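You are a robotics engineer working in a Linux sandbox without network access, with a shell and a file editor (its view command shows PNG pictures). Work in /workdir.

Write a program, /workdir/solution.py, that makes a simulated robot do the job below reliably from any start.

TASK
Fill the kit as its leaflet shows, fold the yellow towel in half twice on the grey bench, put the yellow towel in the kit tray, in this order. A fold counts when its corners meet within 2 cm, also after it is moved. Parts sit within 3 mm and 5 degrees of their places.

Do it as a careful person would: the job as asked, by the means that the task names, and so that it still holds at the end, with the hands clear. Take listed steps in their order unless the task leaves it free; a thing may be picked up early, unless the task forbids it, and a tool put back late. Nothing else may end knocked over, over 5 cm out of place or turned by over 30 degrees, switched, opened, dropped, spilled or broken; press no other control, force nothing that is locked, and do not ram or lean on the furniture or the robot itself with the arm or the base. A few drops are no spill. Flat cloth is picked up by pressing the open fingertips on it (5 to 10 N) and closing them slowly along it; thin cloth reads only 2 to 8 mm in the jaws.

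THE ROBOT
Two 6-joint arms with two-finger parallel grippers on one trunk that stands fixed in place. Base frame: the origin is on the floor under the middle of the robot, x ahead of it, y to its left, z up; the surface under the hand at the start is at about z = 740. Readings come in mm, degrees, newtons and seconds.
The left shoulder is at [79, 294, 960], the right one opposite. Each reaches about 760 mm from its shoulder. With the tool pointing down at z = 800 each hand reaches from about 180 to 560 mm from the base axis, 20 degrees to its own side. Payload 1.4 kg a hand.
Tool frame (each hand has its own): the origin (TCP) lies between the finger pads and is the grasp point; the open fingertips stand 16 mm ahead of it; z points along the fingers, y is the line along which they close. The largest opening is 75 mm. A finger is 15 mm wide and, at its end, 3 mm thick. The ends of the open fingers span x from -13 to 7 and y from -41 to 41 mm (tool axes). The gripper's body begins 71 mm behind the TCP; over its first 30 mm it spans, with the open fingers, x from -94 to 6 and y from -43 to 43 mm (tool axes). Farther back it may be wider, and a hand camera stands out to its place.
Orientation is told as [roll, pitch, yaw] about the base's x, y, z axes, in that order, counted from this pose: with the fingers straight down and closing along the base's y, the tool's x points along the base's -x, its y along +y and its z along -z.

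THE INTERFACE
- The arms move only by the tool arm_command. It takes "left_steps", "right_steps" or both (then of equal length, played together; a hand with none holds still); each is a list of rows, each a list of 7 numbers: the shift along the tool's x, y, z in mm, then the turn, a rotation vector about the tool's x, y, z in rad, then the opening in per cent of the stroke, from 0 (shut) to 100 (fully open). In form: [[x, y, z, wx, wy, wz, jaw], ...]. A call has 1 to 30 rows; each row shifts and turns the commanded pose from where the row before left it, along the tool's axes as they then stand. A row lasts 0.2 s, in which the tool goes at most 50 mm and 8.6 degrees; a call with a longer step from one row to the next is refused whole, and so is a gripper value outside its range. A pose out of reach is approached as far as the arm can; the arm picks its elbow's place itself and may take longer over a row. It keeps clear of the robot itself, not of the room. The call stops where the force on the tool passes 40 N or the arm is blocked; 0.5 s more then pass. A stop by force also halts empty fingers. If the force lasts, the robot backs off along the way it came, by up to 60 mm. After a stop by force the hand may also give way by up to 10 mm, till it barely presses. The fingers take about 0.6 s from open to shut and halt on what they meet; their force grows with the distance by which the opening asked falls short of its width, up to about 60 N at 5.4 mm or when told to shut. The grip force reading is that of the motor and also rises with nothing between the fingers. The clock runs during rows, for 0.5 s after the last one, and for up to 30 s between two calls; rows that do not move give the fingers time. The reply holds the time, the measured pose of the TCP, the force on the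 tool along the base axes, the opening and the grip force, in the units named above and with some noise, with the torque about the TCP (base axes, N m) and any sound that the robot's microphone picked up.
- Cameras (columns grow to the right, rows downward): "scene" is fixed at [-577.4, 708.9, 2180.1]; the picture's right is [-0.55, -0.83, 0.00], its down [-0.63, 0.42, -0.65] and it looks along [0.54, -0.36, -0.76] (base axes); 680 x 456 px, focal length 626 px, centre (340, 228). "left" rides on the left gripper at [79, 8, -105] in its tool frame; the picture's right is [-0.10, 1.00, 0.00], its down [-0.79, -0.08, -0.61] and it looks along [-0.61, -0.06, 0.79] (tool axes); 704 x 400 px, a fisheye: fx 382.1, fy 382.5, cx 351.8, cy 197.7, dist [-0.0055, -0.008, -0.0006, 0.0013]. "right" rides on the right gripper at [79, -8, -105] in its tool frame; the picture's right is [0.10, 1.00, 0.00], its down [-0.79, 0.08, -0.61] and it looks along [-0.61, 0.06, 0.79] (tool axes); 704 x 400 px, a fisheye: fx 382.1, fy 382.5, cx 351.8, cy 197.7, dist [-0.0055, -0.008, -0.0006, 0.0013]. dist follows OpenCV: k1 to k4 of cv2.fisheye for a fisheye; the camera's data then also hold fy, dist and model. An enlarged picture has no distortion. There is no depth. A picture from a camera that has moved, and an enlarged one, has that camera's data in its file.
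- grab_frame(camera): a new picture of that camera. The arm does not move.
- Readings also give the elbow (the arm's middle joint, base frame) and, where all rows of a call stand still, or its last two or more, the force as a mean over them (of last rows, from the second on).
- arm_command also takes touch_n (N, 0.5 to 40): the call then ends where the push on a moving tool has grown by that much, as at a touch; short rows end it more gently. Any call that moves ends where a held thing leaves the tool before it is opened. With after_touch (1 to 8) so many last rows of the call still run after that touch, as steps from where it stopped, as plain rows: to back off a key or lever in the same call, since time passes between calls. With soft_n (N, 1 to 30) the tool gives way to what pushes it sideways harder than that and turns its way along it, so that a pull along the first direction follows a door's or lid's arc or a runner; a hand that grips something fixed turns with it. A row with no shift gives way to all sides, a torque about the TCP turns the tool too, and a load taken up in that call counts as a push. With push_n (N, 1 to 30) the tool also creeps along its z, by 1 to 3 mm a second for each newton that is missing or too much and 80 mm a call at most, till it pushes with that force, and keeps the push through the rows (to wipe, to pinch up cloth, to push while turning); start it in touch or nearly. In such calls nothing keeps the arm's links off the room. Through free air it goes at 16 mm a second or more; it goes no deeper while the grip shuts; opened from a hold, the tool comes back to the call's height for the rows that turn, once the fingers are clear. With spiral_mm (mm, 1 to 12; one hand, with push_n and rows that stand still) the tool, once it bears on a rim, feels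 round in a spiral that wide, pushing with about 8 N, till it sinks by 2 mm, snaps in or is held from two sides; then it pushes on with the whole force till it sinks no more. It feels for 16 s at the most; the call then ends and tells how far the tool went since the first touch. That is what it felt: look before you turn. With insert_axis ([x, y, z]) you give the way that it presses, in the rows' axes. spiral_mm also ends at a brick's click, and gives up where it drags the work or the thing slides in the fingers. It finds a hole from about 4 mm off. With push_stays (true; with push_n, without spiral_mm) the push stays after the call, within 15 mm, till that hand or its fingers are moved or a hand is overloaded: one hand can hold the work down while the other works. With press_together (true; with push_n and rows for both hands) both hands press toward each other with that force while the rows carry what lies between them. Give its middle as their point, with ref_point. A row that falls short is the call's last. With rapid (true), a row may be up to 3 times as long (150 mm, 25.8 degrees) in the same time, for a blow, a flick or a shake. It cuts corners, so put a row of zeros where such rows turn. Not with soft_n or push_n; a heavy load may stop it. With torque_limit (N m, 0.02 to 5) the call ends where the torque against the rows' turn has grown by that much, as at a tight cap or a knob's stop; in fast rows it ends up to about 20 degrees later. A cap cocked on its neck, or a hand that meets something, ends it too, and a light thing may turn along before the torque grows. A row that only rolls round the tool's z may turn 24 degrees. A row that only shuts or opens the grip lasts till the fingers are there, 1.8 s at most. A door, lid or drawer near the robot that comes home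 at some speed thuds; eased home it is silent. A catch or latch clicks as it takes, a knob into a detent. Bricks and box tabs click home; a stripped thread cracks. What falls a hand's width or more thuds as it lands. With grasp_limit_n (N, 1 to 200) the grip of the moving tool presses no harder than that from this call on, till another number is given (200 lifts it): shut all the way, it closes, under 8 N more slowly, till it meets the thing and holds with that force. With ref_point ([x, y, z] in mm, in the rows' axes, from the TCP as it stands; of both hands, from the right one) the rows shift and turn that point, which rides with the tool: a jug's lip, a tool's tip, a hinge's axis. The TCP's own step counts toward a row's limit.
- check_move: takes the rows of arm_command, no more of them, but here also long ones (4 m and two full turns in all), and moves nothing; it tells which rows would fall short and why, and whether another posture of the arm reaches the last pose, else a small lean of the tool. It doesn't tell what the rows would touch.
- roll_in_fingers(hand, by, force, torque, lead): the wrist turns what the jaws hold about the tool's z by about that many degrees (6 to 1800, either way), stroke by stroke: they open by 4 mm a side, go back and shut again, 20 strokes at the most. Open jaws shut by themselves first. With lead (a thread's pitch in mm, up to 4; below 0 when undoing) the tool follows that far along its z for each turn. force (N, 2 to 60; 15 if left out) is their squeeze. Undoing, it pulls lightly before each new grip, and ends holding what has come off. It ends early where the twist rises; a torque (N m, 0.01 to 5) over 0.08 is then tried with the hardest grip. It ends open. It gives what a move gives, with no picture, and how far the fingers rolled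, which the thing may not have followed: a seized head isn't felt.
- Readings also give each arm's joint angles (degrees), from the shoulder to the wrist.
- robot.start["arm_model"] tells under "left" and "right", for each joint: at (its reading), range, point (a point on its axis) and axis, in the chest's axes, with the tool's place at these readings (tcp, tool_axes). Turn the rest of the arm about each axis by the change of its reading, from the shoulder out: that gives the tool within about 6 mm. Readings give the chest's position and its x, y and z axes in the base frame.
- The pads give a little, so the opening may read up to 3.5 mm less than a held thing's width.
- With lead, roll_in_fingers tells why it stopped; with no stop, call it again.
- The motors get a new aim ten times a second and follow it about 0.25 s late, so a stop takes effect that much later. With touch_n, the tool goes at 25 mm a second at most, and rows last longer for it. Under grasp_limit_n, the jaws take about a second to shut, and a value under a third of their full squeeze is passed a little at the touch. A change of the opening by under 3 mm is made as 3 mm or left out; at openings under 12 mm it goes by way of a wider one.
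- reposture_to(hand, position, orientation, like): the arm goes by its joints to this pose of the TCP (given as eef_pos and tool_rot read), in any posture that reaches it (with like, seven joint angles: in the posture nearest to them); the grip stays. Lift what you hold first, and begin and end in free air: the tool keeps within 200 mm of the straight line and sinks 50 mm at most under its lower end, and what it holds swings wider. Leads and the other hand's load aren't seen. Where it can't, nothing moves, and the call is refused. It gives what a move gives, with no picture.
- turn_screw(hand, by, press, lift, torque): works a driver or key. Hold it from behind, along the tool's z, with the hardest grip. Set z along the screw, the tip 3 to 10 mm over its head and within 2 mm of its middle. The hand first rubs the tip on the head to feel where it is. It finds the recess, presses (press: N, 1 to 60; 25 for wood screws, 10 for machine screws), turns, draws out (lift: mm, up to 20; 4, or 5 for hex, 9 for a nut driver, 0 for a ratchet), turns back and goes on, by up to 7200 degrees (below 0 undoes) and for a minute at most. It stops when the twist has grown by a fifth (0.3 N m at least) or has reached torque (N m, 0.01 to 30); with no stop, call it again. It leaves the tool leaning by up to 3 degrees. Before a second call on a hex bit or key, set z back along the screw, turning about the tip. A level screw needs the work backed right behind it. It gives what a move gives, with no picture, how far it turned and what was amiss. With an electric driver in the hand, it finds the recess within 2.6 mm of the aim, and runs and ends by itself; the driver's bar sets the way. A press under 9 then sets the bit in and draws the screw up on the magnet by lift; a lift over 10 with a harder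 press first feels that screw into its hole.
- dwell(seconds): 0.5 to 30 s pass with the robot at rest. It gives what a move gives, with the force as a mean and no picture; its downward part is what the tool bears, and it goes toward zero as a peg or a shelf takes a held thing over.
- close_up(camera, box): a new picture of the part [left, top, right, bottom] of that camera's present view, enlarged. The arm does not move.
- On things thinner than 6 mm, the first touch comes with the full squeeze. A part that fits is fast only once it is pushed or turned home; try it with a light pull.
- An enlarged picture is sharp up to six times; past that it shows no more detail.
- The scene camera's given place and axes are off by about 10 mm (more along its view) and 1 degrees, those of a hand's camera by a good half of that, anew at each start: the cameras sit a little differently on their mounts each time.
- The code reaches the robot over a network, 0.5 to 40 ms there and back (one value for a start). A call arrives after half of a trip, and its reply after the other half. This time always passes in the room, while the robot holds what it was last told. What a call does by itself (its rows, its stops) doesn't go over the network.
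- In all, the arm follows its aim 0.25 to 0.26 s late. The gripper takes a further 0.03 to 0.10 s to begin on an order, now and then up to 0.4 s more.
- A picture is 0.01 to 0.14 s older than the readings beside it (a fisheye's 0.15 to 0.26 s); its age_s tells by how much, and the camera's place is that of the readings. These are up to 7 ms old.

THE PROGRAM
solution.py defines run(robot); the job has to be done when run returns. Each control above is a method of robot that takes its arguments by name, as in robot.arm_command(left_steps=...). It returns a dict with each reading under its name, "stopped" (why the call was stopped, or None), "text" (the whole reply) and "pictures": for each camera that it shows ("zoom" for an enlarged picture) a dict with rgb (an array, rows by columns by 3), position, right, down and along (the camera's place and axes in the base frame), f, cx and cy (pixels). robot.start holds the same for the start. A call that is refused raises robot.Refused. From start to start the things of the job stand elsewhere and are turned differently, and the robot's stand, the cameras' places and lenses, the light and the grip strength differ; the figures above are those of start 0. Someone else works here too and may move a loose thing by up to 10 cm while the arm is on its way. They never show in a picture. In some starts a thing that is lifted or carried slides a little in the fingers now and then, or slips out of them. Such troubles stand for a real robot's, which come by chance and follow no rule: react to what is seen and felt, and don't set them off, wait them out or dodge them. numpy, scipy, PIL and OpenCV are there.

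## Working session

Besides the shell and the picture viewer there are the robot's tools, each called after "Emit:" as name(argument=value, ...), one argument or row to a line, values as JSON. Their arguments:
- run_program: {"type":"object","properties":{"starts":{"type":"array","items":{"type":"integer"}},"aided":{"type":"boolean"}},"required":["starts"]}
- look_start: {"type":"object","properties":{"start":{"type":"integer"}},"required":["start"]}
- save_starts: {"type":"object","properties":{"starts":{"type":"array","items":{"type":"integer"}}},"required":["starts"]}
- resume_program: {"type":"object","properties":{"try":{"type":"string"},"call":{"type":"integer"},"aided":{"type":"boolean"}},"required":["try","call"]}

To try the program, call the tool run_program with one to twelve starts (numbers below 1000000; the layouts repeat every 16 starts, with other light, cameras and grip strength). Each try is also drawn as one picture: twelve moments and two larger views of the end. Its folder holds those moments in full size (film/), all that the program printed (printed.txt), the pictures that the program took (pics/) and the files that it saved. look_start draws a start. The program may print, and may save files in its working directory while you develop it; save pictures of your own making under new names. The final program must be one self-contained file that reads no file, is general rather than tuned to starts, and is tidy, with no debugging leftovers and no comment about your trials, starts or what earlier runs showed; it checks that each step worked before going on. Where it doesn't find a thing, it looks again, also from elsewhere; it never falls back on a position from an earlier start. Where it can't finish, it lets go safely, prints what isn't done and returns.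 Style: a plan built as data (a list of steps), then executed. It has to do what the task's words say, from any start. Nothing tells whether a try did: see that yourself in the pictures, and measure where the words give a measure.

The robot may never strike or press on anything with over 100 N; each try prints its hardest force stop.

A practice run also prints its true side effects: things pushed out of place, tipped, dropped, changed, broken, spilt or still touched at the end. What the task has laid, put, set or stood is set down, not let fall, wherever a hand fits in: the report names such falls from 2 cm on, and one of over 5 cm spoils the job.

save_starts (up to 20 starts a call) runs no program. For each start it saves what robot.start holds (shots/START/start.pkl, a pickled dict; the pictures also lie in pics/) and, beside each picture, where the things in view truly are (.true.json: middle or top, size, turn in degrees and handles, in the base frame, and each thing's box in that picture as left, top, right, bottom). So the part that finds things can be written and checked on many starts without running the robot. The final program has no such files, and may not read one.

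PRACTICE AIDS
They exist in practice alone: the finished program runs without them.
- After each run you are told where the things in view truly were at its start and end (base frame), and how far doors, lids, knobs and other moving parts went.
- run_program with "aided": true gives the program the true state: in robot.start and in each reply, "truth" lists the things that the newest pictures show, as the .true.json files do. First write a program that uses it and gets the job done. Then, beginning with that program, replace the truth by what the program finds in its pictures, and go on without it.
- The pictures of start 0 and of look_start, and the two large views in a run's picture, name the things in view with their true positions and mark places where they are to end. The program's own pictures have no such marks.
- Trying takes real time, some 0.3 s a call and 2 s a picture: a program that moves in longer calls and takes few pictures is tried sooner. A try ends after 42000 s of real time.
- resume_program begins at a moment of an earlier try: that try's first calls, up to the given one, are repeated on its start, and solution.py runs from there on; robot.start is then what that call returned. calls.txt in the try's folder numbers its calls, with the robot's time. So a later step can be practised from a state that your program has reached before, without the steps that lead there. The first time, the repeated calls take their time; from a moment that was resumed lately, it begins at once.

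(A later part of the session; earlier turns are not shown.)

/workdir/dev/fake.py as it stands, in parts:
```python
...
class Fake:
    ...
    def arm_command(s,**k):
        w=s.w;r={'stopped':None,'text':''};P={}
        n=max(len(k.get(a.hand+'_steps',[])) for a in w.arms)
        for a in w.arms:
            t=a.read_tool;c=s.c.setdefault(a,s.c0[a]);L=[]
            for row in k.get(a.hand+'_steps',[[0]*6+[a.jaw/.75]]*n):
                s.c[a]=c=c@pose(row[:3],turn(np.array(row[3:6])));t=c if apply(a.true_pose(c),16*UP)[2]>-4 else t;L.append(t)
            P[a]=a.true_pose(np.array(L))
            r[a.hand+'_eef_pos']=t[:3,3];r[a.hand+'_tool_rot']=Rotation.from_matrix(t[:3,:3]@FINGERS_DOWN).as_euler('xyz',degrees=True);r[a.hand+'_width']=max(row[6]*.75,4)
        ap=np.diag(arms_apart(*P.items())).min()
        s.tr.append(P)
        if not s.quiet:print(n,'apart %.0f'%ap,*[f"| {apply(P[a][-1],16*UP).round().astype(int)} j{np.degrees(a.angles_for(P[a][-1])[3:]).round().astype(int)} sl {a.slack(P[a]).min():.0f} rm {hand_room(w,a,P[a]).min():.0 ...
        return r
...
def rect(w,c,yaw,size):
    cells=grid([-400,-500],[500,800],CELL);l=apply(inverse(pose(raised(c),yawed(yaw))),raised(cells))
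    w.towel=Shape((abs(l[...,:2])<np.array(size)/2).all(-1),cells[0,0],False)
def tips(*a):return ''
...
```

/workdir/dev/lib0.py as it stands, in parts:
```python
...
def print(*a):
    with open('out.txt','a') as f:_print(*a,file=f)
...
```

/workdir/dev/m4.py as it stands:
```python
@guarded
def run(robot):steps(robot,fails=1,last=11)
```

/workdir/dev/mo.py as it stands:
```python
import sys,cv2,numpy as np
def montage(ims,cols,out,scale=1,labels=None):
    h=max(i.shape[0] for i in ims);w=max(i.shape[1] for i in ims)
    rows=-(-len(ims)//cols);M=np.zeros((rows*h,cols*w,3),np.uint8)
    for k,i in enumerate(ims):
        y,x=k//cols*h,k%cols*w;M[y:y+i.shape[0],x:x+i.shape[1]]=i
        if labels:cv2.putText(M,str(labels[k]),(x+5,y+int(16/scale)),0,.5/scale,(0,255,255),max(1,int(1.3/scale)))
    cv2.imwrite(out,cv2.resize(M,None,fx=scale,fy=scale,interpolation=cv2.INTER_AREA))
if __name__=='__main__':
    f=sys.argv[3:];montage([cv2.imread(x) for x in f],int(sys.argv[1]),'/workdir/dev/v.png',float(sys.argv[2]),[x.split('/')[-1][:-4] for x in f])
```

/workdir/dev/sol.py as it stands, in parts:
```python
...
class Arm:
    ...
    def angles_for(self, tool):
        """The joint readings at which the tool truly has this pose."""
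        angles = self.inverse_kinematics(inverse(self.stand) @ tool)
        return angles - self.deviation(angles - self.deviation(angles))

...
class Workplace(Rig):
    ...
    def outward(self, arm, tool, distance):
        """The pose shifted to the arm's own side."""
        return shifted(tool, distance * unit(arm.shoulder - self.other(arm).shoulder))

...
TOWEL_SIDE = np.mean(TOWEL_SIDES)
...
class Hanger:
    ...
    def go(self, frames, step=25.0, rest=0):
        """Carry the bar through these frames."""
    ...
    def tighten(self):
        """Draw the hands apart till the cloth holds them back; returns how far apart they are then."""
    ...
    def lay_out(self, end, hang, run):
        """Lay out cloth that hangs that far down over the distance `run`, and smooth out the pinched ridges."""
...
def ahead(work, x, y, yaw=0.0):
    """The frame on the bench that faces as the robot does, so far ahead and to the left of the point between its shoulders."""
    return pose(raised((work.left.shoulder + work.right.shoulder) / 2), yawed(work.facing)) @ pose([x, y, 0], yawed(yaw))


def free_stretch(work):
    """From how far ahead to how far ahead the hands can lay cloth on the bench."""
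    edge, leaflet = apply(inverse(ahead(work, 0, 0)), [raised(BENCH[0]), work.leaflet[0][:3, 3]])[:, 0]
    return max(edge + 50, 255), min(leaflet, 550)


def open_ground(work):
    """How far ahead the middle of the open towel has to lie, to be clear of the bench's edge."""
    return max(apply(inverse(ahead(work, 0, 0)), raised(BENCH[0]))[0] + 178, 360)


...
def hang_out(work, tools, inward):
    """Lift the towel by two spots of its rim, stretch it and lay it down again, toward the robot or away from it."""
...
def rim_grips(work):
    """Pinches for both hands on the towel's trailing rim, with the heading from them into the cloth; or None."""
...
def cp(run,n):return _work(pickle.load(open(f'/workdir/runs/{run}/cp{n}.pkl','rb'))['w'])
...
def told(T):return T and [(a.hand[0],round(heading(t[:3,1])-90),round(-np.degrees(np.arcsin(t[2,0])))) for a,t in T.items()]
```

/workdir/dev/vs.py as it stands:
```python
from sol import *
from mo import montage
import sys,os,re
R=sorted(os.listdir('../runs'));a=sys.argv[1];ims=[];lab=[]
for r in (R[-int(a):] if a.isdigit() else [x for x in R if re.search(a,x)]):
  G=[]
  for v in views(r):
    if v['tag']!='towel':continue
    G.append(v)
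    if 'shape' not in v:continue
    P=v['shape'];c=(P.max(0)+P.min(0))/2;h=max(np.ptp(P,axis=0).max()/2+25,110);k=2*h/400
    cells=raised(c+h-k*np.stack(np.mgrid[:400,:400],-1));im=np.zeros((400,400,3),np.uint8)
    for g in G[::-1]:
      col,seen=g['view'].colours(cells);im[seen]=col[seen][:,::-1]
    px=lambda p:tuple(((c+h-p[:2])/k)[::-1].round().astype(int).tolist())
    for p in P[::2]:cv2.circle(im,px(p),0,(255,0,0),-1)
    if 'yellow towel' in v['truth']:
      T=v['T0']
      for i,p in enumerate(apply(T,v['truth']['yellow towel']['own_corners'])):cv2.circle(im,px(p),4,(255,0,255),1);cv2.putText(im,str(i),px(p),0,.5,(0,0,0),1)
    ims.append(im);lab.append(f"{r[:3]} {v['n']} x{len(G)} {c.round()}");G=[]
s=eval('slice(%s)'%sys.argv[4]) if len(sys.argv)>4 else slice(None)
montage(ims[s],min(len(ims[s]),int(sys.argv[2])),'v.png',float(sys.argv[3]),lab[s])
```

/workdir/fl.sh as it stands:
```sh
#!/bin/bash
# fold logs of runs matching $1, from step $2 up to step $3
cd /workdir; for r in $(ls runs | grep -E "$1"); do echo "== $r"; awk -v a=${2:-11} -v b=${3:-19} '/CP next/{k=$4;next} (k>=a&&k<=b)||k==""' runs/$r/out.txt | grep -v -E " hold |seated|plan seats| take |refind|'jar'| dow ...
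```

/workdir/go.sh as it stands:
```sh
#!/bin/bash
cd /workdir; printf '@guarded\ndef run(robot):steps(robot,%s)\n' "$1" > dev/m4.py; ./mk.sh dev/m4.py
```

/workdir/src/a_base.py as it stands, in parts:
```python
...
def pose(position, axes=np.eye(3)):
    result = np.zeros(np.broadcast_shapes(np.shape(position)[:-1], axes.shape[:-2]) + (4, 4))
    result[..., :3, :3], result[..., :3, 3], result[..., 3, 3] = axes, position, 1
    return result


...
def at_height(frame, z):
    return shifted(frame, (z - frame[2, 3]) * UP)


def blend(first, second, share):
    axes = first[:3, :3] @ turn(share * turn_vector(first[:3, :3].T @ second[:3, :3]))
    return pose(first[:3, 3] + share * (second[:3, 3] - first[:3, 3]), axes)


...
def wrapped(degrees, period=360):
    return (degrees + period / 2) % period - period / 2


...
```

```bash
cd /workdir/dev && python3 - <<'EOF'
s=open('fake.py').read()
s=s.replace("cells[0,0],False)","cells[0,0],yaw,False)").replace("r[a.hand+'_width']=max(row[6]*.75,4)","r[a.hand+'_width']=max(row[6]*.75,0 if k.get('grasp_limit_n')==200 else 4);r[a.hand+'_grip_force']=20*(row[6]<5)")
s=s.replace("j{np.degrees(a.angles_for(P[a][-1])[3:]).round().astype(int)}","{told({a:P[a][-1]})[0][1:]}")
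open('fake.py','w').write(s)
EOF
cat > r2.py <<'EOF'
exec(open('sol.py').read());exec(open('fake.py').read())
import sys,time
for run,n in (('131_start1',174),('131_start7',187)):
  w=cp(run,n);w.robot=Fake(w);print(run,open_ground(w),free_stretch(w))
  for tr in (0,180):
    t=time.time()
    rect(w,ahead(w,open_ground(w),40)[:2,3],w.facing+tr,(335,315));g=rim_grips(w);print(time.time()-t);hang_out(w,*g);print(time.time()-t)
EOF
python3 r2.py | grep -v -E "^[1-4] apart" | sed 's/  */ /g' | cut -c1-130
```

```text
131_start1 360 (255, 550)
pair [150. -78. 150. 162.] 240 180 [('r', 55, 15), ('l', -55, 9)]
1.3579678535461426
15 apart 527 | [-221 574 201] (65, 0) sl 12 rm 10 | [ 150 -197 82] (55, 15) sl 17 rm 10
24 apart 321 | [147 281 81] (-55, 9) sl 12 rm 10 | [ 150 -197 82] (55, 15) sl 27 rm 10
8 apart 82 | [149 161 54] (-55, 9) sl 3 rm 1 | [149 -77 55] (55, 15) sl 8 rm 6
8 apart 82 | [148 162 -3] (-55, 9) sl 11 rm 6 | [147 -78 -2] (55, 15) sl 15 rm 6
11 apart 82 | [148 162 -3] (-55, 9) sl 11 rm 6 | [147 -78 -2] (55, 15) sl 15 rm 6
-- shut
17 apart 80 | [ 16 162 356] (-52, 22) sl 11 rm 6 | [ 15 -77 356] (52, 28) sl 15 rm 6
taut 479.48725590226707 481.3682472626495
release 78 [('r', 55, 30), ('l', -55, 3)]
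15 apart 327 | [-197 283 321] (-48, 24) sl 8 rm 6 | [-198 -198 324] (55, 34) sl 8 rm 6
-- hung
24 apart 335 | [154 283 32] (-55, 3) sl 5 rm 3 | [ 154 -198 36] (55, 30) sl 13 rm 10
-- laid
6 apart 336 | [147 280 5] (-55, 3) sl 7 rm 5 | [ 143 -196 2] (55, 30) sl 54 rm -2
6 apart 337 | [143 279 -3] (-55, 3) sl 16 rm 6 | [ 137 -197 -3] (55, 29) sl 58 rm -7
14 apart 337 | [143 279 -3] (-55, 3) sl 16 rm 6 | [ 137 -197 -3] (55, 29) sl 58 rm -7
-- open
6 apart 336 | [147 280 47] (-55, 3) sl 4 rm 2 | [ 144 -195 50] (55, 30) sl 51 rm -6
-- free
3.9143447875976562
pair [-114. 165. -114. -78.] 243 0 [('l', 55, 0), ('r', -55, 0)]
1.059992790222168
23 apart 430 | [-118 285 82] (55, 0) sl 23 rm 10 | [ 148 -243 118] (55, 30) sl 44 rm 10
24 apart 289 | [-118 285 82] (55, 0) sl 43 rm 10 | [-114 -198 82] (-55, 0) sl 39 rm 10
8 apart 46 | [-112 163 54] (55, 0) sl 41 rm 10 | [-113 -76 54] (-55, 0) sl 29 rm 10
5 apart 50 | [-117 165 -2] (55, 0) sl 41 rm 8 | [-117 -79 -2] (-55, 0) sl 29 rm 8
11 apart 50 | [-117 165 -2] (55, 0) sl 41 rm 8 | [-117 -79 -2] (-55, 0) sl 29 rm 8
-- shut
16 apart 49 | [ 18 164 357] (50, 18) sl 12 rm 10 | [ 17 -79 357] (-50, 18) sl 11 rm 9
taut 484.1412411835504 485.8096744872108
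release 1095 [('l', 55, 0), ('r', -45, 24)]
14 apart 263 | [232 282 322] (44, 25) sl 16 rm 10 | [ 230 -201 319] (-41, 43) sl 7 rm 5
-- hung
27 apart 226 | [-121 285 34] (55, 0) sl 7 rm 5 | [-121 -198 36] (-76, 31) sl 4 rm -0
-- laid
13 apart 226 | [-110 284 2] (55, 0) sl 37 rm 10 | [-113 -198 5] (-45, 24) sl 12 rm -10
14 apart 275 | [-135 302 -1] (55, 1) sl 33 rm 9 | [-139 -220 2] (-45, 23) sl 24 rm -25
-- open
8 apart 267 | [-110 283 48] (55, 0) sl 35 rm 10 | [-113 -199 47] (-34, -12) sl 13 rm -13
8 apart 278 | [-111 330 113] (55, 0) sl 36 rm 10 | [-113 -244 113] (-45, 24) sl 19 rm 8
-- free
5.531629323959351
131_start7 412.73986182384186 (np.float64(284.73986182384186), 550)
pair [114. -84. 114. 159.] 243 180 [('r', 55, 27), ('l', -55, 24)]
1.202270269393921
24 apart 537 | [-304 573 204] (64, 0) sl 15 rm 10 | [ 113 -203 82] (55, 27) sl 13 rm 10
25 apart 370 | [114 277 91] (-55, 24) sl 4 rm 2 | [ 113 -203 82] (55, 27) sl 19 rm 10
8 apart 130 | [115 157 56] (-55, 24) sl 8 rm 6 | [113 -83 56] (55, 27) sl 5 rm 3
10 apart 131 | [112 158 -2] (-55, 24) sl 15 rm 6 | [112 -84 -1] (55, 27) sl 13 rm 5
11 apart 131 | [112 158 -2] (-55, 24) sl 15 rm 6 | [112 -84 -1] (55, 27) sl 13 rm 5
-- shut
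17 apart 128 | [-17 159 353] (-54, 32) sl 14 rm 6 | [-20 -82 353] (53, 35) sl 13 rm 5
taut 481.84818512355065 484.06989650457007
release 111 [('r', 44, 30), ('l', -56, 21)]
14 apart 369 | [-229 282 323] (-55, 29) sl 7 rm 5 | [-235 -200 325] (44, 30) sl 12 rm 10
-- hung
23 apart 370 | [125 276 35] (-55, 26) sl 9 rm 7 | [ 118 -205 35] (44, 30) sl 18 rm 10
-- laid
6 apart 368 | [116 277 8] (-56, 21) sl 5 rm 3 | [ 107 -202 1] (44, 30) sl 36 rm -2
7 apart 369 | [110 277 -1] (-55, 20) sl 13 rm 6 | [ 102 -203 -3] (44, 28) sl 41 rm -7
14 apart 369 | [110 277 -1] (-55, 20) sl 13 rm 6 | [ 102 -203 -3] (44, 28) sl 41 rm -7
-- open
10 apart 368 | [116 276 50] (-56, 21) sl 6 rm 4 | [ 108 -202 50] (44, 30) sl 35 rm -7
-- free
3.6649794578552246
pair [-147. 162. -150. -81.] 243 -1 [('l', 54, 0), ('r', -56, 0)]
1.2108640670776367
23 apart 438 | [-150 281 82] (54, 0) sl 22 rm 10 | [ 111 -249 119] (44, 30) sl 30 rm 10
22 apart 288 | [-150 281 82] (54, 0) sl 44 rm 10 | [-151 -201 81] (-56, 0) sl 30 rm 10
8 apart 46 | [-145 160 54] (54, 0) sl 44 rm 10 | [-148 -79 54] (-56, 0) sl 30 rm 10
5 apart 49 | [-150 162 -2] (54, 0) sl 44 rm 8 | [-153 -81 -2] (-56, 0) sl 30 rm 8
11 apart 49 | [-150 162 -2] (54, 0) sl 44 rm 8 | [-153 -81 -2] (-56, 0) sl 30 rm 8
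-- shut
16 apart 48 | [-15 159 358] (49, 18) sl 11 rm 9 | [-18 -82 358] (-51, 18) sl 9 rm 7
taut 483.3365117966488 485.21174682006017
release 91 [('l', 54, 0), ('r', -56, 45)]
16 apart 238 | [200 275 321] (38, 28) sl 19 rm 10 | [ 195 -206 326] (-48, 53) sl 22 rm 10
-- hung
23 apart 216 | [-152 282 35] (54, 0) sl 19 rm 10 | [-159 -202 37] (-55, 53) sl 8 rm 0
-- laid
11 apart 215 | [-141 281 2] (54, 0) sl 51 rm 10 | [-151 -203 6] (-52, 47) sl 7 rm -34
5 apart 240 | [-143 282 -3] (55, 1) sl 52 rm 6 | [-159 -206 -2] (-52, 48) sl 7 rm -6
14 apart 243 | [-167 300 -3] (54, 1) sl 46 rm 7 | [-159 -206 -2] (-52, 48) sl 7 rm -6
-- open
7 apart 224 | [-141 280 48] (54, 0) sl 48 rm 10 | [-149 -202 49] (-56, 45) sl 7 rm -24
-- free
5.226161003112793
```

```bash
cd /workdir && ./ed <<'EOF'
i=F('i')
i.sub('''    middle = ahead(work, open_ground(work), 40''','def rim_grips','''    middle = ahead(work, open_ground(work), 50, 180 * (abs(wrapped(inward - work.facing)) > 90))
    hanger.go([at_height(blend(hanger.frame, middle, share), share * (hang + 60)) for share in (0.35, 1)])
    middle = work.outward(work.left, middle, max(hanger.tighten() / 2 - 150, 0))
    hanger.lay_out(middle @ pose([TOWEL_SIDE / 2 - hang, 0, 0]), hang, hang + 50)


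''')
EOF
./go.sh 'fails=1,last=11,snaps={10:"hung"}'
```

```text
(no output)
```

Emit:
run_program(
  starts=[0,1,3,4,6,7,10,11,12,13,14,15],
  aided=true,
)

```text
start 0: the program ran to its end; ended at 359 s after 237 calls; force stops 0; side effects: none; picture: runs/132_start0/film.png
truly, at the start (base frame, mm): red plum stamp middle [372.0, -189.0, 760.0], turned 6.0 degrees; blue wave stamp middle [398.0, -303.0, 760.0], turned 167.0 degrees; green pine stamp middle [606.0, -168.0, 760.0], turned 37.0 degrees; purple iris stamp middle [316.0, -292.0, 760.0], turned 147.0 degrees; red ink jar middle [464.0, -340.0, 760.0], turned 137.0 degrees; blue ink jar middle [444.0, -231.0, 760.0], turned 59.0 degrees; green ink jar middle [509.0, -223.0, 760.0], turned 87.0 degrees; yellow towel middle [476.0, 320.0, 761.0], its own corners [[503.0, 335.0, 741.0], [512.0, 238.0, 748.0], [498.0, 262.0, 789.0], [377.0, 364.0, 741.0]], 28% lying open; grey bench top [585.0, 180.0, 740.0], turned 90.0 degrees; kit tray top [499.0, -5.0, 745.0], turned 90.0 degrees; kit tray middle [445.0, -5.0, 753.0], turned -90.0 degrees
truly, at the end (base frame, mm): red plum stamp middle [316.0, -224.0, 765.0], turned -91.0 degrees; blue wave stamp middle [316.0, -276.0, 765.0], turned -91.0 degrees; green pine stamp middle [315.0, -328.0, 765.0], turned -91.0 degrees; purple iris stamp middle [313.0, -380.0, 765.0], turned -91.0 degrees; red ink jar middle [367.0, -239.0, 765.0], turned -138.0 degrees; blue ink jar middle [366.0, -304.0, 765.0], turned 54.0 degrees; green ink jar middle [364.0, -367.0, 765.0], turned 158.0 degrees; yellow towel middle [457.0, 314.0, 754.0], its own corners [[454.0, 342.0, 743.0], [533.0, 291.0, 741.0], [501.0, 169.0, 741.0], [392.0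, 308.0, 742.0]], 36% lying open; kit tray top [504.0, -305.0, 745.0], turned 89.0 degrees; kit leaflet middle [786.0, 47.0, 873.0], turned -83.0 degrees; kit tray middle [450.0, -305.0, 753.0], turned -91.0 degrees
solution.py:1508: RuntimeWarning: invalid value encountered in arccos
  log('plan', destination.__name__, np.degrees(np.arccos(-tool[2, 2])))

start 1: the program ran to its end; ended at 424 s after 232 calls; force stops 0; side effects: none; picture: runs/132_start1/film.png
truly, at the start (base frame, mm): red plum stamp middle [551.0, -199.0, 760.0], turned -67.0 degrees; blue wave stamp middle [334.0, -167.0, 760.0], turned 156.0 degrees; green pine stamp middle [480.0, -362.0, 760.0], turned -59.0 degrees; purple iris stamp middle [310.0, -283.0, 760.0], turned 82.0 degrees; red ink jar middle [302.0, -226.0, 760.0], turned -63.0 degrees; blue ink jar middle [540.0, -277.0, 760.0], turned -150.0 degrees; green ink jar middle [447.0, -282.0, 760.0], turned 86.0 degrees; yellow towel middle [399.0, 375.0, 759.0], its own corners [[425.0, 394.0, 741.0], [435.0, 286.0, 743.0], [425.0, 311.0, 793.0], [273.0, 464.0, 741.0]], 28% lying open; grey bench top [535.0, 180.0, 740.0], turned 90.0 degrees; kit tray top [449.0, -5.0, 745.0], turned 90.0 degrees; kit tray middle [395.0, -5.0, 753.0], turned -90.0 degrees
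truly, at the end (base frame, mm): red plum stamp middle [264.0, -221.0, 765.0], turned -92.0 degrees; blue wave stamp middle [262.0, -274.0, 765.0], turned -92.0 degrees; green pine stamp middle [260.0, -325.0, 765.0], turned -91.0 degrees; purple iris stamp middle [258.0, -379.0, 765.0], turned -91.0 degrees; red ink jar middle [313.0, -237.0, 765.0], turned -139.0 degrees; blue ink jar middle [312.0, -300.0, 765.0], turned 105.0 degrees; green ink jar middle [310.0, -365.0, 765.0], turned 69.0 degrees; yellow towel middle [505.0, 64.0, 745.0], its own corners [[407.0, 88.0, 741.0], [581.0, -148.0, 748.0], [334.0, 34.0, 744.0], [526.0, 235.0, 743.0]], 58% lying open; grey bench top [535.0, 180.0, 740.0], turned 90.0 degrees; kit tray top [451.0, -305.0, 745.0], turned 89.0 degrees; kit tray middle [397.0, -303.0, 753.0], turned -91.0 degrees; kit leaflet middle [724.0, -20.0, 873.0], turned -85.0 degrees
solution.py:1508: RuntimeWarning: invalid value encountered in arccos
  log('plan', destination.__name__, np.degrees(np.arccos(-tool[2, 2])))

start 3: the program ran to its end; ended at 459 s after 266 calls; force stops 0; side effects: none; picture: runs/132_start3/film.png
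truly, at the start (base frame, mm): red plum stamp middle [469.0, -462.0, 760.0], turned 153.0 degrees; blue wave stamp middle [343.0, -427.0, 760.0], turned -110.0 degrees; green pine stamp middle [434.0, -355.0, 760.0], turned -116.0 degrees; purple iris stamp middle [275.0, -371.0, 760.0], turned -157.0 degrees; red ink jar middle [602.0, -404.0, 760.0], turned 125.0 degrees; blue ink jar middle [350.0, -339.0, 760.0], turned 105.0 degrees; green ink jar middle [608.0, -285.0, 760.0], turned 156.0 degrees; yellow towel middle [365.0, 190.0, 760.0], its own corners [[384.0, 218.0, 741.0], [400.0, 116.0, 745.0], [392.0, 127.0, 783.0], [249.0, 248.0, 741.0]], 27% lying open; grey bench top [535.0, 30.0, 740.0], turned 90.0 degrees; kit tray top [449.0, -155.0, 745.0], turned 90.0 degrees; kit tray middle [395.0, -155.0, 753.0], turned -90.0 degrees
truly, at the end (base frame, mm): red plum stamp middle [264.0, -317.0, 765.0], turned -90.0 degrees; blue wave stamp middle [264.0, -369.0, 765.0], turned -90.0 degrees; green pine stamp middle [264.0, -421.0, 765.0], turned -90.0 degrees; purple iris stamp middle [262.0, -474.0, 765.0], turned -90.0 degrees; red ink jar middle [315.0, -332.0, 765.0], turned -95.0 degrees; blue ink jar middle [315.0, -395.0, 765.0], turned 103.0 degrees; green ink jar middle [313.0, -459.0, 765.0], turned -87.0 degrees; yellow towel middle [327.0, 110.0, 745.0], its own corners [[470.0, 22.0, 741.0], [291.0, -100.0, 741.0], [404.0, 207.0, 741.0], [329.0, 272.0, 741.0]], 55% lying open; grey bench top [535.0, 30.0, 740.0], turned 90.0 degrees; kit tray top [453.0, -397.0, 745.0], turned 90.0 degrees; kit leaflet middle [741.0, -22.0, 873.0], turned -97.0 degrees; kit tray middle [399.0, -396.0, 753.0], turned -90.0 degrees

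start 4: the program ran to its end; ended at 391 s after 226 calls; force stops 0; side effects: none; picture: runs/132_start4/film.png
truly, at the start (base frame, mm): red plum stamp middle [222.0, -255.0, 760.0], turned -29.0 degrees; blue wave stamp middle [512.0, -288.0, 760.0], turned -136.0 degrees; green pine stamp middle [409.0, -389.0, 760.0], turned -167.0 degrees; purple iris stamp middle [223.0, -311.0, 760.0], turned 173.0 degrees; red ink jar middle [353.0, -318.0, 760.0], turned -147.0 degrees; blue ink jar middle [319.0, -389.0, 760.0], turned -154.0 degrees; green ink jar middle [565.0, -317.0, 760.0], turned -4.0 degrees; yellow towel middle [437.0, 305.0, 761.0], its own corners [[471.0, 307.0, 741.0], [433.0, 221.0, 749.0], [431.0, 230.0, 781.0], [374.0, 445.0, 741.0]], 29% lying open; grey bench top [535.0, 80.0, 740.0], turned 90.0 degrees; kit tray top [449.0, -105.0, 745.0], turned 90.0 degrees; kit tray middle [395.0, -105.0, 753.0], turned -90.0 degrees
truly, at the end (base frame, mm): red plum stamp middle [265.0, -311.0, 765.0], turned -90.0 degrees; blue wave stamp middle [265.0, -364.0, 765.0], turned -91.0 degrees; green pine stamp middle [264.0, -415.0, 765.0], turned -90.0 degrees; purple iris stamp middle [263.0, -468.0, 765.0], turned -91.0 degrees; red ink jar middle [316.0, -326.0, 765.0], turned -133.0 degrees; blue ink jar middle [316.0, -390.0, 765.0], turned -170.0 degrees; green ink jar middle [315.0, -453.0, 765.0], turned 85.0 degrees; yellow towel middle [363.0, 88.0, 743.0], its own corners [[541.0, -16.0, 741.0], [278.0, -126.0, 741.0], [295.0, 194.0, 741.0], [428.0, 275.0, 741.0]], 83% lying open; grey bench top [535.0, 80.0, 740.0], turned 90.0 degrees; kit tray top [455.0, -392.0, 745.0], turned 89.0 degrees; kit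 leaflet middle [736.0, -17.0, 873.0], turned -90.0 degrees; kit tray middle [401.0, -391.0, 753.0], turned -91.0 degrees

start 6: the program ran to its end; ended at 425 s after 239 calls; force stops 0; side effects: none; picture: runs/132_start6/film.png
truly, at the start (base frame, mm): red plum stamp middle [323.0, -384.0, 760.0], turned 69.0 degrees; blue wave stamp middle [600.0, -374.0, 760.0], turned -72.0 degrees; green pine stamp middle [373.0, -404.0, 760.0], turned 176.0 degrees; purple iris stamp middle [329.0, -480.0, 760.0], turned 167.0 degrees; red ink jar middle [482.0, -445.0, 760.0], turned 16.0 degrees; blue ink jar middle [387.0, -516.0, 760.0], turned 17.0 degrees; green ink jar middle [554.0, -443.0, 760.0], turned 67.0 degrees; yellow towel middle [415.0, 136.0, 760.0], its own corners [[443.0, 154.0, 741.0], [408.0, 50.0, 752.0], [431.0, 61.0, 792.0], [341.0, 261.0, 741.0]], 26% lying open; grey bench top [585.0, -20.0, 740.0], turned 90.0 degrees; kit tray top [499.0, -205.0, 745.0], turned 90.0 degrees; kit tray middle [445.0, -205.0, 753.0], turned -90.0 degrees
truly, at the end (base frame, mm): red plum stamp middle [311.0, -323.0, 765.0], turned -90.0 degrees; blue wave stamp middle [310.0, -375.0, 765.0], turned -91.0 degrees; green pine stamp middle [310.0, -426.0, 765.0], turned -90.0 degrees; purple iris stamp middle [309.0, -478.0, 765.0], turned -90.0 degrees; red ink jar middle [361.0, -337.0, 765.0], turned 136.0 degrees; blue ink jar middle [360.0, -400.0, 765.0], turned 31.0 degrees; green ink jar middle [360.0, -464.0, 765.0], turned -23.0 degrees; yellow towel middle [342.0, 62.0, 749.0], its own corners [[493.0, 0.0, 748.0], [262.0, -101.0, 741.0], [423.0, 132.0, 741.0], [309.0, 208.0, 744.0]], 51% lying open; grey bench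 top [585.0, -20.0, 740.0], turned 90.0 degrees; kit tray top [500.0, -401.0, 745.0], turned 90.0 degrees; kit leaflet middle [780.0, -172.0, 873.0], turned -94.0 degrees; kit tray middle [446.0, -400.0, 753.0], turned -90.0 degrees

start 7: the program ran to its end; ended at 812 s after 464 calls; force stops 0; side effects: none; picture: runs/132_start7/film.png
truly, at the start (base frame, mm): red plum stamp middle [451.0, -370.0, 760.0], turned 154.0 degrees; blue wave stamp middle [568.0, -199.0, 760.0], turned -55.0 degrees; green pine stamp middle [654.0, -255.0, 760.0], turned 27.0 degrees; purple iris stamp middle [410.0, -156.0, 760.0], turned -72.0 degrees; red ink jar middle [733.0, -232.0, 760.0], turned -146.0 degrees; blue ink jar middle [547.0, -281.0, 760.0], turned 126.0 degrees; green ink jar middle [435.0, -262.0, 760.0], turned 105.0 degrees; yellow towel middle [435.0, 380.0, 759.0], its own corners [[459.0, 392.0, 741.0], [424.0, 289.0, 741.0], [448.0, 324.0, 782.0], [360.0, 477.0, 741.0]], 24% lying open; grey bench top [635.0, 180.0, 740.0], turned 90.0 degrees; kit tray top [549.0, -5.0, 745.0], turned 90.0 degrees; kit tray middle [495.0, -5.0, 753.0], turned -90.0 degrees
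truly, at the end (base frame, mm): red plum stamp middle [358.0, 73.0, 765.0], turned -90.0 degrees; blue wave stamp middle [358.0, 20.0, 765.0], turned -90.0 degrees; green pine stamp middle [445.0, -315.0, 754.0], turned -90.0 degrees; purple iris stamp middle [358.0, -82.0, 765.0], turned -90.0 degrees; red ink jar middle [410.0, 59.0, 765.0], turned -145.0 degrees; blue ink jar middle [409.0, -6.0, 765.0], turned 66.0 degrees; green ink jar middle [409.0, -70.0, 765.0], turned 45.0 degrees; yellow towel middle [435.0, 380.0, 759.0], its own corners [[459.0, 392.0, 741.0], [424.0, 289.0, 741.0], [448.0, 324.0, 782.0], [360.0, 477.0, 741.0]], 24% lying open; grey bench top [635.0, 180.0, 740.0], turned 90.0 degrees; kit tray top [548.0, -5.0, 745.0], turned 90.0 degrees; kit tray middle [494.0, -5.0, 753.0], turned -90.0 degrees

start 10: the program ran to its end; ended at 627 s after 358 calls; force stops 0; side effects: none; picture: runs/132_start10/film.png
truly, at the start (base frame, mm): red plum stamp middle [310.0, -403.0, 760.0], turned -28.0 degrees; blue wave stamp middle [598.0, -376.0, 760.0], turned -109.0 degrees; green pine stamp middle [544.0, -471.0, 760.0], turned -115.0 degrees; purple iris stamp middle [427.0, -497.0, 760.0], turned 57.0 degrees; red ink jar middle [487.0, -341.0, 760.0], turned 179.0 degrees; blue ink jar middle [467.0, -406.0, 760.0], turned -47.0 degrees; green ink jar middle [683.0, -385.0, 760.0], turned 134.0 degrees; yellow towel middle [446.0, 258.0, 761.0], its own corners [[474.0, 273.0, 741.0], [459.0, 171.0, 755.0], [434.0, 174.0, 765.0], [379.0, 389.0, 741.0]], 27% lying open; grey bench top [585.0, 30.0, 740.0], turned 90.0 degrees; kit tray top [499.0, -155.0, 745.0], turned 90.0 degrees; kit tray middle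 [445.0, -155.0, 753.0], turned -90.0 degrees
truly, at the end (base frame, mm): red plum stamp middle [313.0, -320.0, 765.0], turned -90.0 degrees; blue wave stamp middle [313.0, -372.0, 765.0], turned -90.0 degrees; green pine stamp middle [312.0, -424.0, 765.0], turned -90.0 degrees; purple iris stamp middle [313.0, -477.0, 765.0], turned -90.0 degrees; red ink jar middle [364.0, -334.0, 765.0], turned 120.0 degrees; blue ink jar middle [364.0, -398.0, 765.0], turned -47.0 degrees; green ink jar middle [364.0, -462.0, 765.0], turned 172.0 degrees; yellow towel middle [400.0, 62.0, 742.0], its own corners [[528.0, -115.0, 743.0], [272.0, -60.0, 741.0], [257.0, 230.0, 741.0], [555.0, 213.0, 741.0]], 95% lying open; grey bench top [585.0, 30.0, 740.0], turned 90.0 degrees; kit tray top [503.0, -398.0, 745.0], turned 90.0 degrees; kit leaflet middle [728.0, -120.0, 873.0], turned -89.0 degrees; kit tray middle [449.0, -398.0, 753.0], turned -90.0 degrees

start 11: the program ran to its end; ended at 420 s after 249 calls; force stops 0; side effects: none; picture: runs/132_start11/film.png
truly, at the start (base frame, mm): red plum stamp middle [572.0, -308.0, 760.0], turned -174.0 degrees; blue wave stamp middle [640.0, -223.0, 760.0], turned 39.0 degrees; green pine stamp middle [423.0, -368.0, 760.0], turned 5.0 degrees; purple iris stamp middle [440.0, -276.0, 760.0], turned 77.0 degrees; red ink jar middle [359.0, -236.0, 760.0], turned 89.0 degrees; blue ink jar middle [669.0, -369.0, 760.0], turned 170.0 degrees; green ink jar middle [510.0, -262.0, 760.0], turned -135.0 degrees; yellow towel middle [484.0, 264.0, 761.0], its own corners [[507.0, 295.0, 741.0], [512.0, 177.0, 745.0], [497.0, 196.0, 800.0], [373.0, 349.0, 741.0]], 26% lying open; grey bench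 top [635.0, 130.0, 740.0], turned 90.0 degrees; kit tray top [549.0, -55.0, 745.0], turned 90.0 degrees; kit tray middle [495.0, -55.0, 753.0], turned -90.0 degrees
truly, at the end (base frame, mm): red plum stamp middle [363.0, -273.0, 765.0], turned -90.0 degrees; blue wave stamp middle [363.0, -325.0, 765.0], turned -90.0 degrees; green pine stamp middle [362.0, -377.0, 765.0], turned -90.0 degrees; purple iris stamp middle [360.0, -429.0, 765.0], turned -90.0 degrees; red ink jar middle [414.0, -288.0, 765.0], turned 101.0 degrees; blue ink jar middle [413.0, -351.0, 765.0], turned -179.0 degrees; green ink jar middle [412.0, -416.0, 765.0], turned 142.0 degrees; yellow towel middle [469.0, 261.0, 752.0], its own corners [[472.0, 228.0, 741.0], [412.0, 76.0, 741.0], [344.0, 215.0, 741.0], [499.0, 451.0, 741.0]], 49% lying open; grey bench top [635.0, 130.0, 740.0], turned 90.0 degrees; kit tray top [552.0, -353.0, 745.0], turned 90.0 degrees; kit leaflet middle [816.0, -100.0, 873.0], turned -90.0 degrees; kit tray middle [498.0, -353.0, 753.0], turned -90.0 degrees

start 12: the program ran to its end; ended at 326 s after 200 calls; force stops 0; side effects: none; picture: runs/132_start12/film.png
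truly, at the start (base frame, mm): red plum stamp middle [544.0, -384.0, 760.0], turned -145.0 degrees; blue wave stamp middle [236.0, -366.0, 760.0], turned -152.0 degrees; green pine stamp middle [437.0, -390.0, 760.0], turned 10.0 degrees; purple iris stamp middle [486.0, -334.0, 760.0], turned -20.0 degrees; red ink jar middle [313.0, -261.0, 760.0], turned 162.0 degrees; blue ink jar middle [334.0, -370.0, 760.0], turned -70.0 degrees; green ink jar middle [480.0, -277.0, 760.0], turned 2.0 degrees; yellow towel middle [368.0, 324.0, 759.0], its own corners [[394.0, 341.0, 741.0], [380.0, 239.0, 746.0], [397.0, 271.0, 793.0], [275.0, 432.0, 741.0]], 26% lying open; grey bench top [535.0, 80.0, 740.0], turned 90.0 degrees; kit tray top [449.0, -105.0, 745.0], turned 90.0 degrees; kit tray middle [395.0, -105.0, 753.0], turned -90.0 degrees
truly, at the end (base frame, mm): red plum stamp middle [266.0, -318.0, 765.0], turned -91.0 degrees; blue wave stamp middle [265.0, -371.0, 765.0], turned -91.0 degrees; green pine stamp middle [264.0, -423.0, 765.0], turned -91.0 degrees; purple iris stamp middle [264.0, -475.0, 765.0], turned -91.0 degrees; red ink jar middle [316.0, -334.0, 765.0], turned 147.0 degrees; blue ink jar middle [316.0, -398.0, 765.0], turned -117.0 degrees; green ink jar middle [315.0, -462.0, 765.0], turned 75.0 degrees; yellow towel middle [472.0, 243.0, 749.0], its own corners [[453.0, 209.0, 741.0], [478.0, 23.0, 741.0], [382.0, 213.0, 753.0], [546.0, 443.0, 743.0]], 49% lying open; grey bench top [535.0, 80.0, 740.0], turned 90.0 degrees; kit tray top [455.0, -400.0, 745.0], turned 89.0 degrees; kit leaflet middle [728.0, -167.0, 873.0], turned -96.0 degrees; kit tray middle [401.0, -399.0, 753.0], turned -91.0 degrees

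start 13: the program ran to its end; ended at 483 s after 279 calls; force stops 0; side effects: none; picture: runs/132_start13/film.png
truly, at the start (base frame, mm): red plum stamp middle [718.0, -157.0, 760.0], turned -113.0 degrees; blue wave stamp middle [350.0, -208.0, 760.0], turned 11.0 degrees; green pine stamp middle [687.0, -241.0, 760.0], turned -31.0 degrees; purple iris stamp middle [463.0, -267.0, 760.0], turned -54.0 degrees; red ink jar middle [565.0, -260.0, 760.0], turned 40.0 degrees; blue ink jar middle [496.0, -368.0, 760.0], turned 31.0 degrees; green ink jar middle [362.0, -284.0, 760.0], turned -12.0 degrees; yellow towel middle [428.0, 282.0, 761.0], its own corners [[457.0, 287.0, 741.0], [433.0, 188.0, 755.0], [425.0, 210.0, 794.0], [332.0, 401.0, 741.0]], 28% lying open; grey bench top [585.0, 130.0, 740.0], turned 90.0 degrees; kit tray top [499.0, -55.0, 745.0], turned 90.0 degrees; kit tray middle [445.0, -55.0, 753.0], turned -90.0 degrees
truly, at the end (base frame, mm): red plum stamp middle [500.0, -289.0, 760.0], turned 2.0 degrees; blue wave stamp middle [308.0, -29.0, 765.0], turned -90.0 degrees; green pine stamp middle [308.0, -81.0, 765.0], turned -90.0 degrees; purple iris stamp middle [308.0, -133.0, 765.0], turned -89.0 degrees; red ink jar middle [360.0, 8.0, 765.0], turned -51.0 degrees; blue ink jar middle [359.0, -55.0, 765.0], turned 136.0 degrees; green ink jar middle [359.0, -119.0, 765.0], turned 79.0 degrees; yellow towel middle [428.0, 282.0, 761.0], its own corners [[457.0, 287.0, 741.0], [433.0, 188.0, 755.0], [425.0, 210.0, 794.0], [332.0, 401.0, 741.0]], 28% lying open; grey bench top [585.0, 130.0, 740.0], turned 90.0 degrees; kit tray top [499.0, -55.0, 745.0], turned 90.0 degrees; kit tray middle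 [445.0, -55.0, 753.0], turned -90.0 degrees

start 14: the program ran to its end; ended at 383 s after 224 calls; force stops 0; side effects: none; picture: runs/132_start14/film.png
truly, at the start (base frame, mm): red plum stamp middle [508.0, -364.0, 760.0], turned 20.0 degrees; blue wave stamp middle [716.0, -202.0, 760.0], turned -113.0 degrees; green pine stamp middle [366.0, -326.0, 760.0], turned -123.0 degrees; purple iris stamp middle [332.0, -246.0, 760.0], turned 19.0 degrees; red ink jar middle [454.0, -298.0, 760.0], turned 61.0 degrees; blue ink jar middle [425.0, -220.0, 760.0], turned 34.0 degrees; green ink jar middle [284.0, -323.0, 760.0], turned 16.0 degrees; yellow towel middle [472.0, 237.0, 761.0], its own corners [[501.0, 253.0, 742.0], [480.0, 156.0, 746.0], [487.0, 171.0, 790.0], [400.0, 325.0, 741.0]], 25% lying open; grey bench top [585.0, 130.0, 740.0], turned 90.0 degrees; kit tray top [499.0, -55.0, 745.0], turned 90.0 degrees; kit tray middle [445.0, -55.0, 753.0], turned -90.0 degrees
truly, at the end (base frame, mm): red plum stamp middle [313.0, -269.0, 765.0], turned -91.0 degrees; blue wave stamp middle [312.0, -321.0, 765.0], turned -91.0 degrees; green pine stamp middle [310.0, -373.0, 765.0], turned -91.0 degrees; purple iris stamp middle [309.0, -426.0, 765.0], turned -92.0 degrees; red ink jar middle [363.0, -284.0, 765.0], turned -46.0 degrees; blue ink jar middle [361.0, -349.0, 765.0], turned 47.0 degrees; green ink jar middle [360.0, -413.0, 765.0], turned 30.0 degrees; yellow towel middle [460.0, 270.0, 749.0], its own corners [[478.0, 138.0, 741.0], [399.0, 73.0, 744.0], [409.0, 398.0, 741.0], [525.0, 380.0, 741.0]], 48% lying open; grey bench top [585.0, 130.0, 740.0], turned 90.0 degrees; kit tray top [501.0, -352.0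, 745.0], turned 89.0 degrees; kit leaflet middle [743.0, 60.0, 873.0], turned -88.0 degrees; kit tray middle [447.0, -351.0, 753.0], turned -91.0 degrees

start 15: the program ran to its end; ended at 507 s after 271 calls; force stops 0; side effects: none; picture: runs/132_start15/film.png
truly, at the start (base frame, mm): red plum stamp middle [614.0, -334.0, 760.0], turned -79.0 degrees; blue wave stamp middle [350.0, -277.0, 760.0], turned 97.0 degrees; green pine stamp middle [711.0, -236.0, 760.0], turned -129.0 degrees; purple iris stamp middle [368.0, -354.0, 760.0], turned -96.0 degrees; red ink jar middle [537.0, -265.0, 760.0], turned 67.0 degrees; blue ink jar middle [427.0, -309.0, 760.0], turned 27.0 degrees; green ink jar middle [475.0, -469.0, 760.0], turned 50.0 degrees; yellow towel middle [439.0, 262.0, 761.0], its own corners [[463.0, 266.0, 741.0], [458.0, 172.0, 743.0], [462.0, 208.0, 787.0], [337.0, 334.0, 741.0]], 27% lying open; grey bench top [635.0, 80.0, 740.0], turned 90.0 degrees; kit tray top [549.0, -105.0, 745.0], turned 90.0 degrees; kit tray middle [495.0, -105.0, 753.0], turned -90.0 degrees
truly, at the end (base frame, mm): red plum stamp middle [368.0, -317.0, 765.0], turned -91.0 degrees; blue wave stamp middle [368.0, -369.0, 765.0], turned -90.0 degrees; green pine stamp middle [366.0, -422.0, 765.0], turned -91.0 degrees; purple iris stamp middle [365.0, -475.0, 765.0], turned -91.0 degrees; red ink jar middle [418.0, -333.0, 765.0], turned -24.0 degrees; blue ink jar middle [417.0, -397.0, 765.0], turned 72.0 degrees; green ink jar middle [416.0, -461.0, 765.0], turned 168.0 degrees; yellow towel middle [363.0, 92.0, 745.0], its own corners [[504.0, 15.0, 750.0], [302.0, -59.0, 741.0], [464.0, 170.0, 741.0], [351.0, 281.0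, 741.0]], 54% lying open; grey bench top [635.0, 80.0, 740.0], turned 90.0 degrees; kit tray top [557.0, -398.0, 745.0], turned 89.0 degrees; kit tray middle [503.0, -397.0, 753.0], turned -91.0 degrees; kit leaflet middle [852.0, 1.0, 873.0], turned -92.0 degrees
```

```bash
cd /workdir; python3 sm.py ^132
```

```text
132_start0 .27 T .32 T <<234:fingers did not catch the cloth>> t374
132_start1 .28 T .48 H327 .57 <<228:fingers did not catch the cloth>> t474
132_start10 .28 T .43 H326 .61 H244 .92 <<354:fingers did not catch the cloth>> t729
132_start11 .27 T .47 <<245:fingers did not catch the cloth>> t438
132_start12 .26 T .48 <<196:fingers did not catch the cloth>> t354
132_start13 <<278:that is left can be reached>> t403
132_start14 .24 T .46 <<220:fingers did not catch the cloth>> t382
132_start15 .25 T .41 H332 .52 <<267:fingers did not catch the cloth>> t531
132_start3 .27 T .41 H314 .54 <<262:fingers did not catch the cloth>> t501
132_start4 .29 T .53 H276 .83 <<222:fingers did not catch the cloth>> t450
132_start6 .25 T .4 H306 .51 <<235:fingers did not catch the cloth>> t488
132_start7 <<463:every stamp went into its pocket>> t663
```

```bash
cd /workdir && ./fl.sh '^132_start(0|1|3|4|6|10|11|12|14|15)$' 10 10 'shape|laid|open|free|taut|hung|release' 100 | sed 's/ \[\[.*//'; cd dev; python3 vs.py '^132' 7 0.56
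```

```text
== 132_start0
206: trail ['l',-71,0] [137.3 349.9] 199
212: shut 19.8/6.7N z4 29.8/0.2N z205
227: trail ['l',45,0] [46.2 172.5] 135
234: shut 0.0/23.0N z3 29.8/0.1N z205
234: FAIL spread the towel the fingers did not catch the cloth
237: real time 374
== 132_start1
172: trail ['l',36,0] [-123.4 464.4] -54
178: shut 2.8/7.9N z4 29.7/0.1N z204
193: pair [65 142 122 409] 273 168 ['r',43,27,'l',-67,0]
202: shut 2.5/11.7N z3 2.5/12.3N z3
221: pair [135 243 -6 60] 231 -38 ['l',17,3,'r',-73,-6]
228: shut 0.0/16.2N z5 2.3/12.7N z1
228: FAIL spread the towel the fingers did not catch the cloth
232: real time 474
== 132_start10
275: trail ['l',7,0] [-64.7 549.6] -83
281: shut 3.0/12.5N z6 29.7/0.0N z204
296: pair [-12 323 72 572] 263 161 ['r',36,27,'l',-74,0]
304: shut 3.0/5.8N z6 11.5/9.3N z-1
323: pair [-44 228 109 54] 232 41 ['l',86,-15,'r',-14,12]
330: shut 2.3/11.2N z5 2.5/12.3N z-2
347: pair [63 72 75 336] 264 177 ['r',52,3,'l',-58,0]
354: shut 2.5/13.1N z3 0.0/20.2N z-2
354: FAIL spread the towel the fingers did not catch the cloth
358: real time 729
== 132_start11
219: trail ['l',42,0] [-121.5 398.2] -48
225: shut 2.7/11.7N z3 29.7/0.1N z204
238: pair [-23 463 -53 187] 278 -6 ['l',49,0,'r',-71,-18]
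245: shut 2.4/12.4N z4 0.0/20.4N z2
245: FAIL spread the towel the fingers did not catch the cloth
249: real time 438
== 132_start12
167: trail ['l',41,0] [-133.8 530.1] -49
173: shut 2.4/11.5N z4 29.8/0.1N z204
188: pair [68 484 98 208] 278 6 ['l',61,0,'r',-79,-24]
196: shut 0.0/32.2N z4 3.1/6.9N z3
196: FAIL spread the towel the fingers did not catch the cloth
200: real time 354
== 132_start14
194: trail ['l',45,0] [-71.7 378] -45
200: shut 12.9/7.0N z3 29.6/0.0N z204
213: pair [-37 433 -31 190] 243 1 ['l',56,0,'r',-54,-30]
220: shut 0.0/31.1N z4 4.7/11.2N z2
220: FAIL spread the towel the fingers did not catch the cloth
224: real time 382
== 132_start15
212: trail ['l',42,0] [-169.8 449.9] -48
218: shut 2.2/12.6N z2 29.7/0.0N z205
233: pair [1 522 -104 243] 298 -21 ['l',34,0,'r',-56,-12]
240: shut 2.3/18.8N z1 13.0/5.7N z4
260: pair [-15 148 -153 361] 254 213 ['r',88,18,'l',-22,0]
267: shut 2.5/12.5N z1 0.0/34.3N z2
267: FAIL spread the towel the fingers did not catch the cloth
271: real time 531
== 132_start3
208: trail ['l',49,0] [-161.6 410.1] -41
214: shut 2.4/12.6N z2 29.7/0.1N z204
227: pair [71 532 68 268] 264 -1 ['l',54,0,'r',-76,-18]
234: shut 2.2/12.4N z-3 10.3/5.9N z0
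254: pair [43 208 -74 409] 233 210 ['r',85,9,'l',-25,0]
262: shut 2.4/12.7N z1 0.0/26.4N z-1
262: FAIL spread the towel the fingers did not catch the cloth
266: real time 501
== 132_start4
170: trail ['l',5,0] [-25.6 547.9] -85
176: shut 2.7/9.3N z2 29.7/0.1N z203
189: pair [32 433 116 208] 240 20 ['l',75,0,'r',-5,36]
196: shut 2.5/11.5N z1 2.4/11.6N z4
215: pair [116 115 14 352] 258 203 ['r',78,15,'l',-32,0]
222: shut 2.2/11.7N z1 0.0/17.4N z3
222: FAIL spread the towel the fingers did not catch the cloth
226: real time 450
== 132_start6
179: trail ['l',23,0] [-104.2 461.1] -67
186: shut 2.4/11.4N z4 29.7/0.0N z204
199: pair [5 581 -61 344] 246 -16 ['l',39,0,'r',-61,-9]
207: shut 2.4/12.4N z5 2.9/11.9N z1
227: pair [14 217 -109 406] 225 213 ['r',88,9,'l',-22,0]
235: shut 2.4/12.4N z4 0.0/28.7N z1
235: FAIL spread the towel the fingers did not catch the cloth
239: real time 488
```

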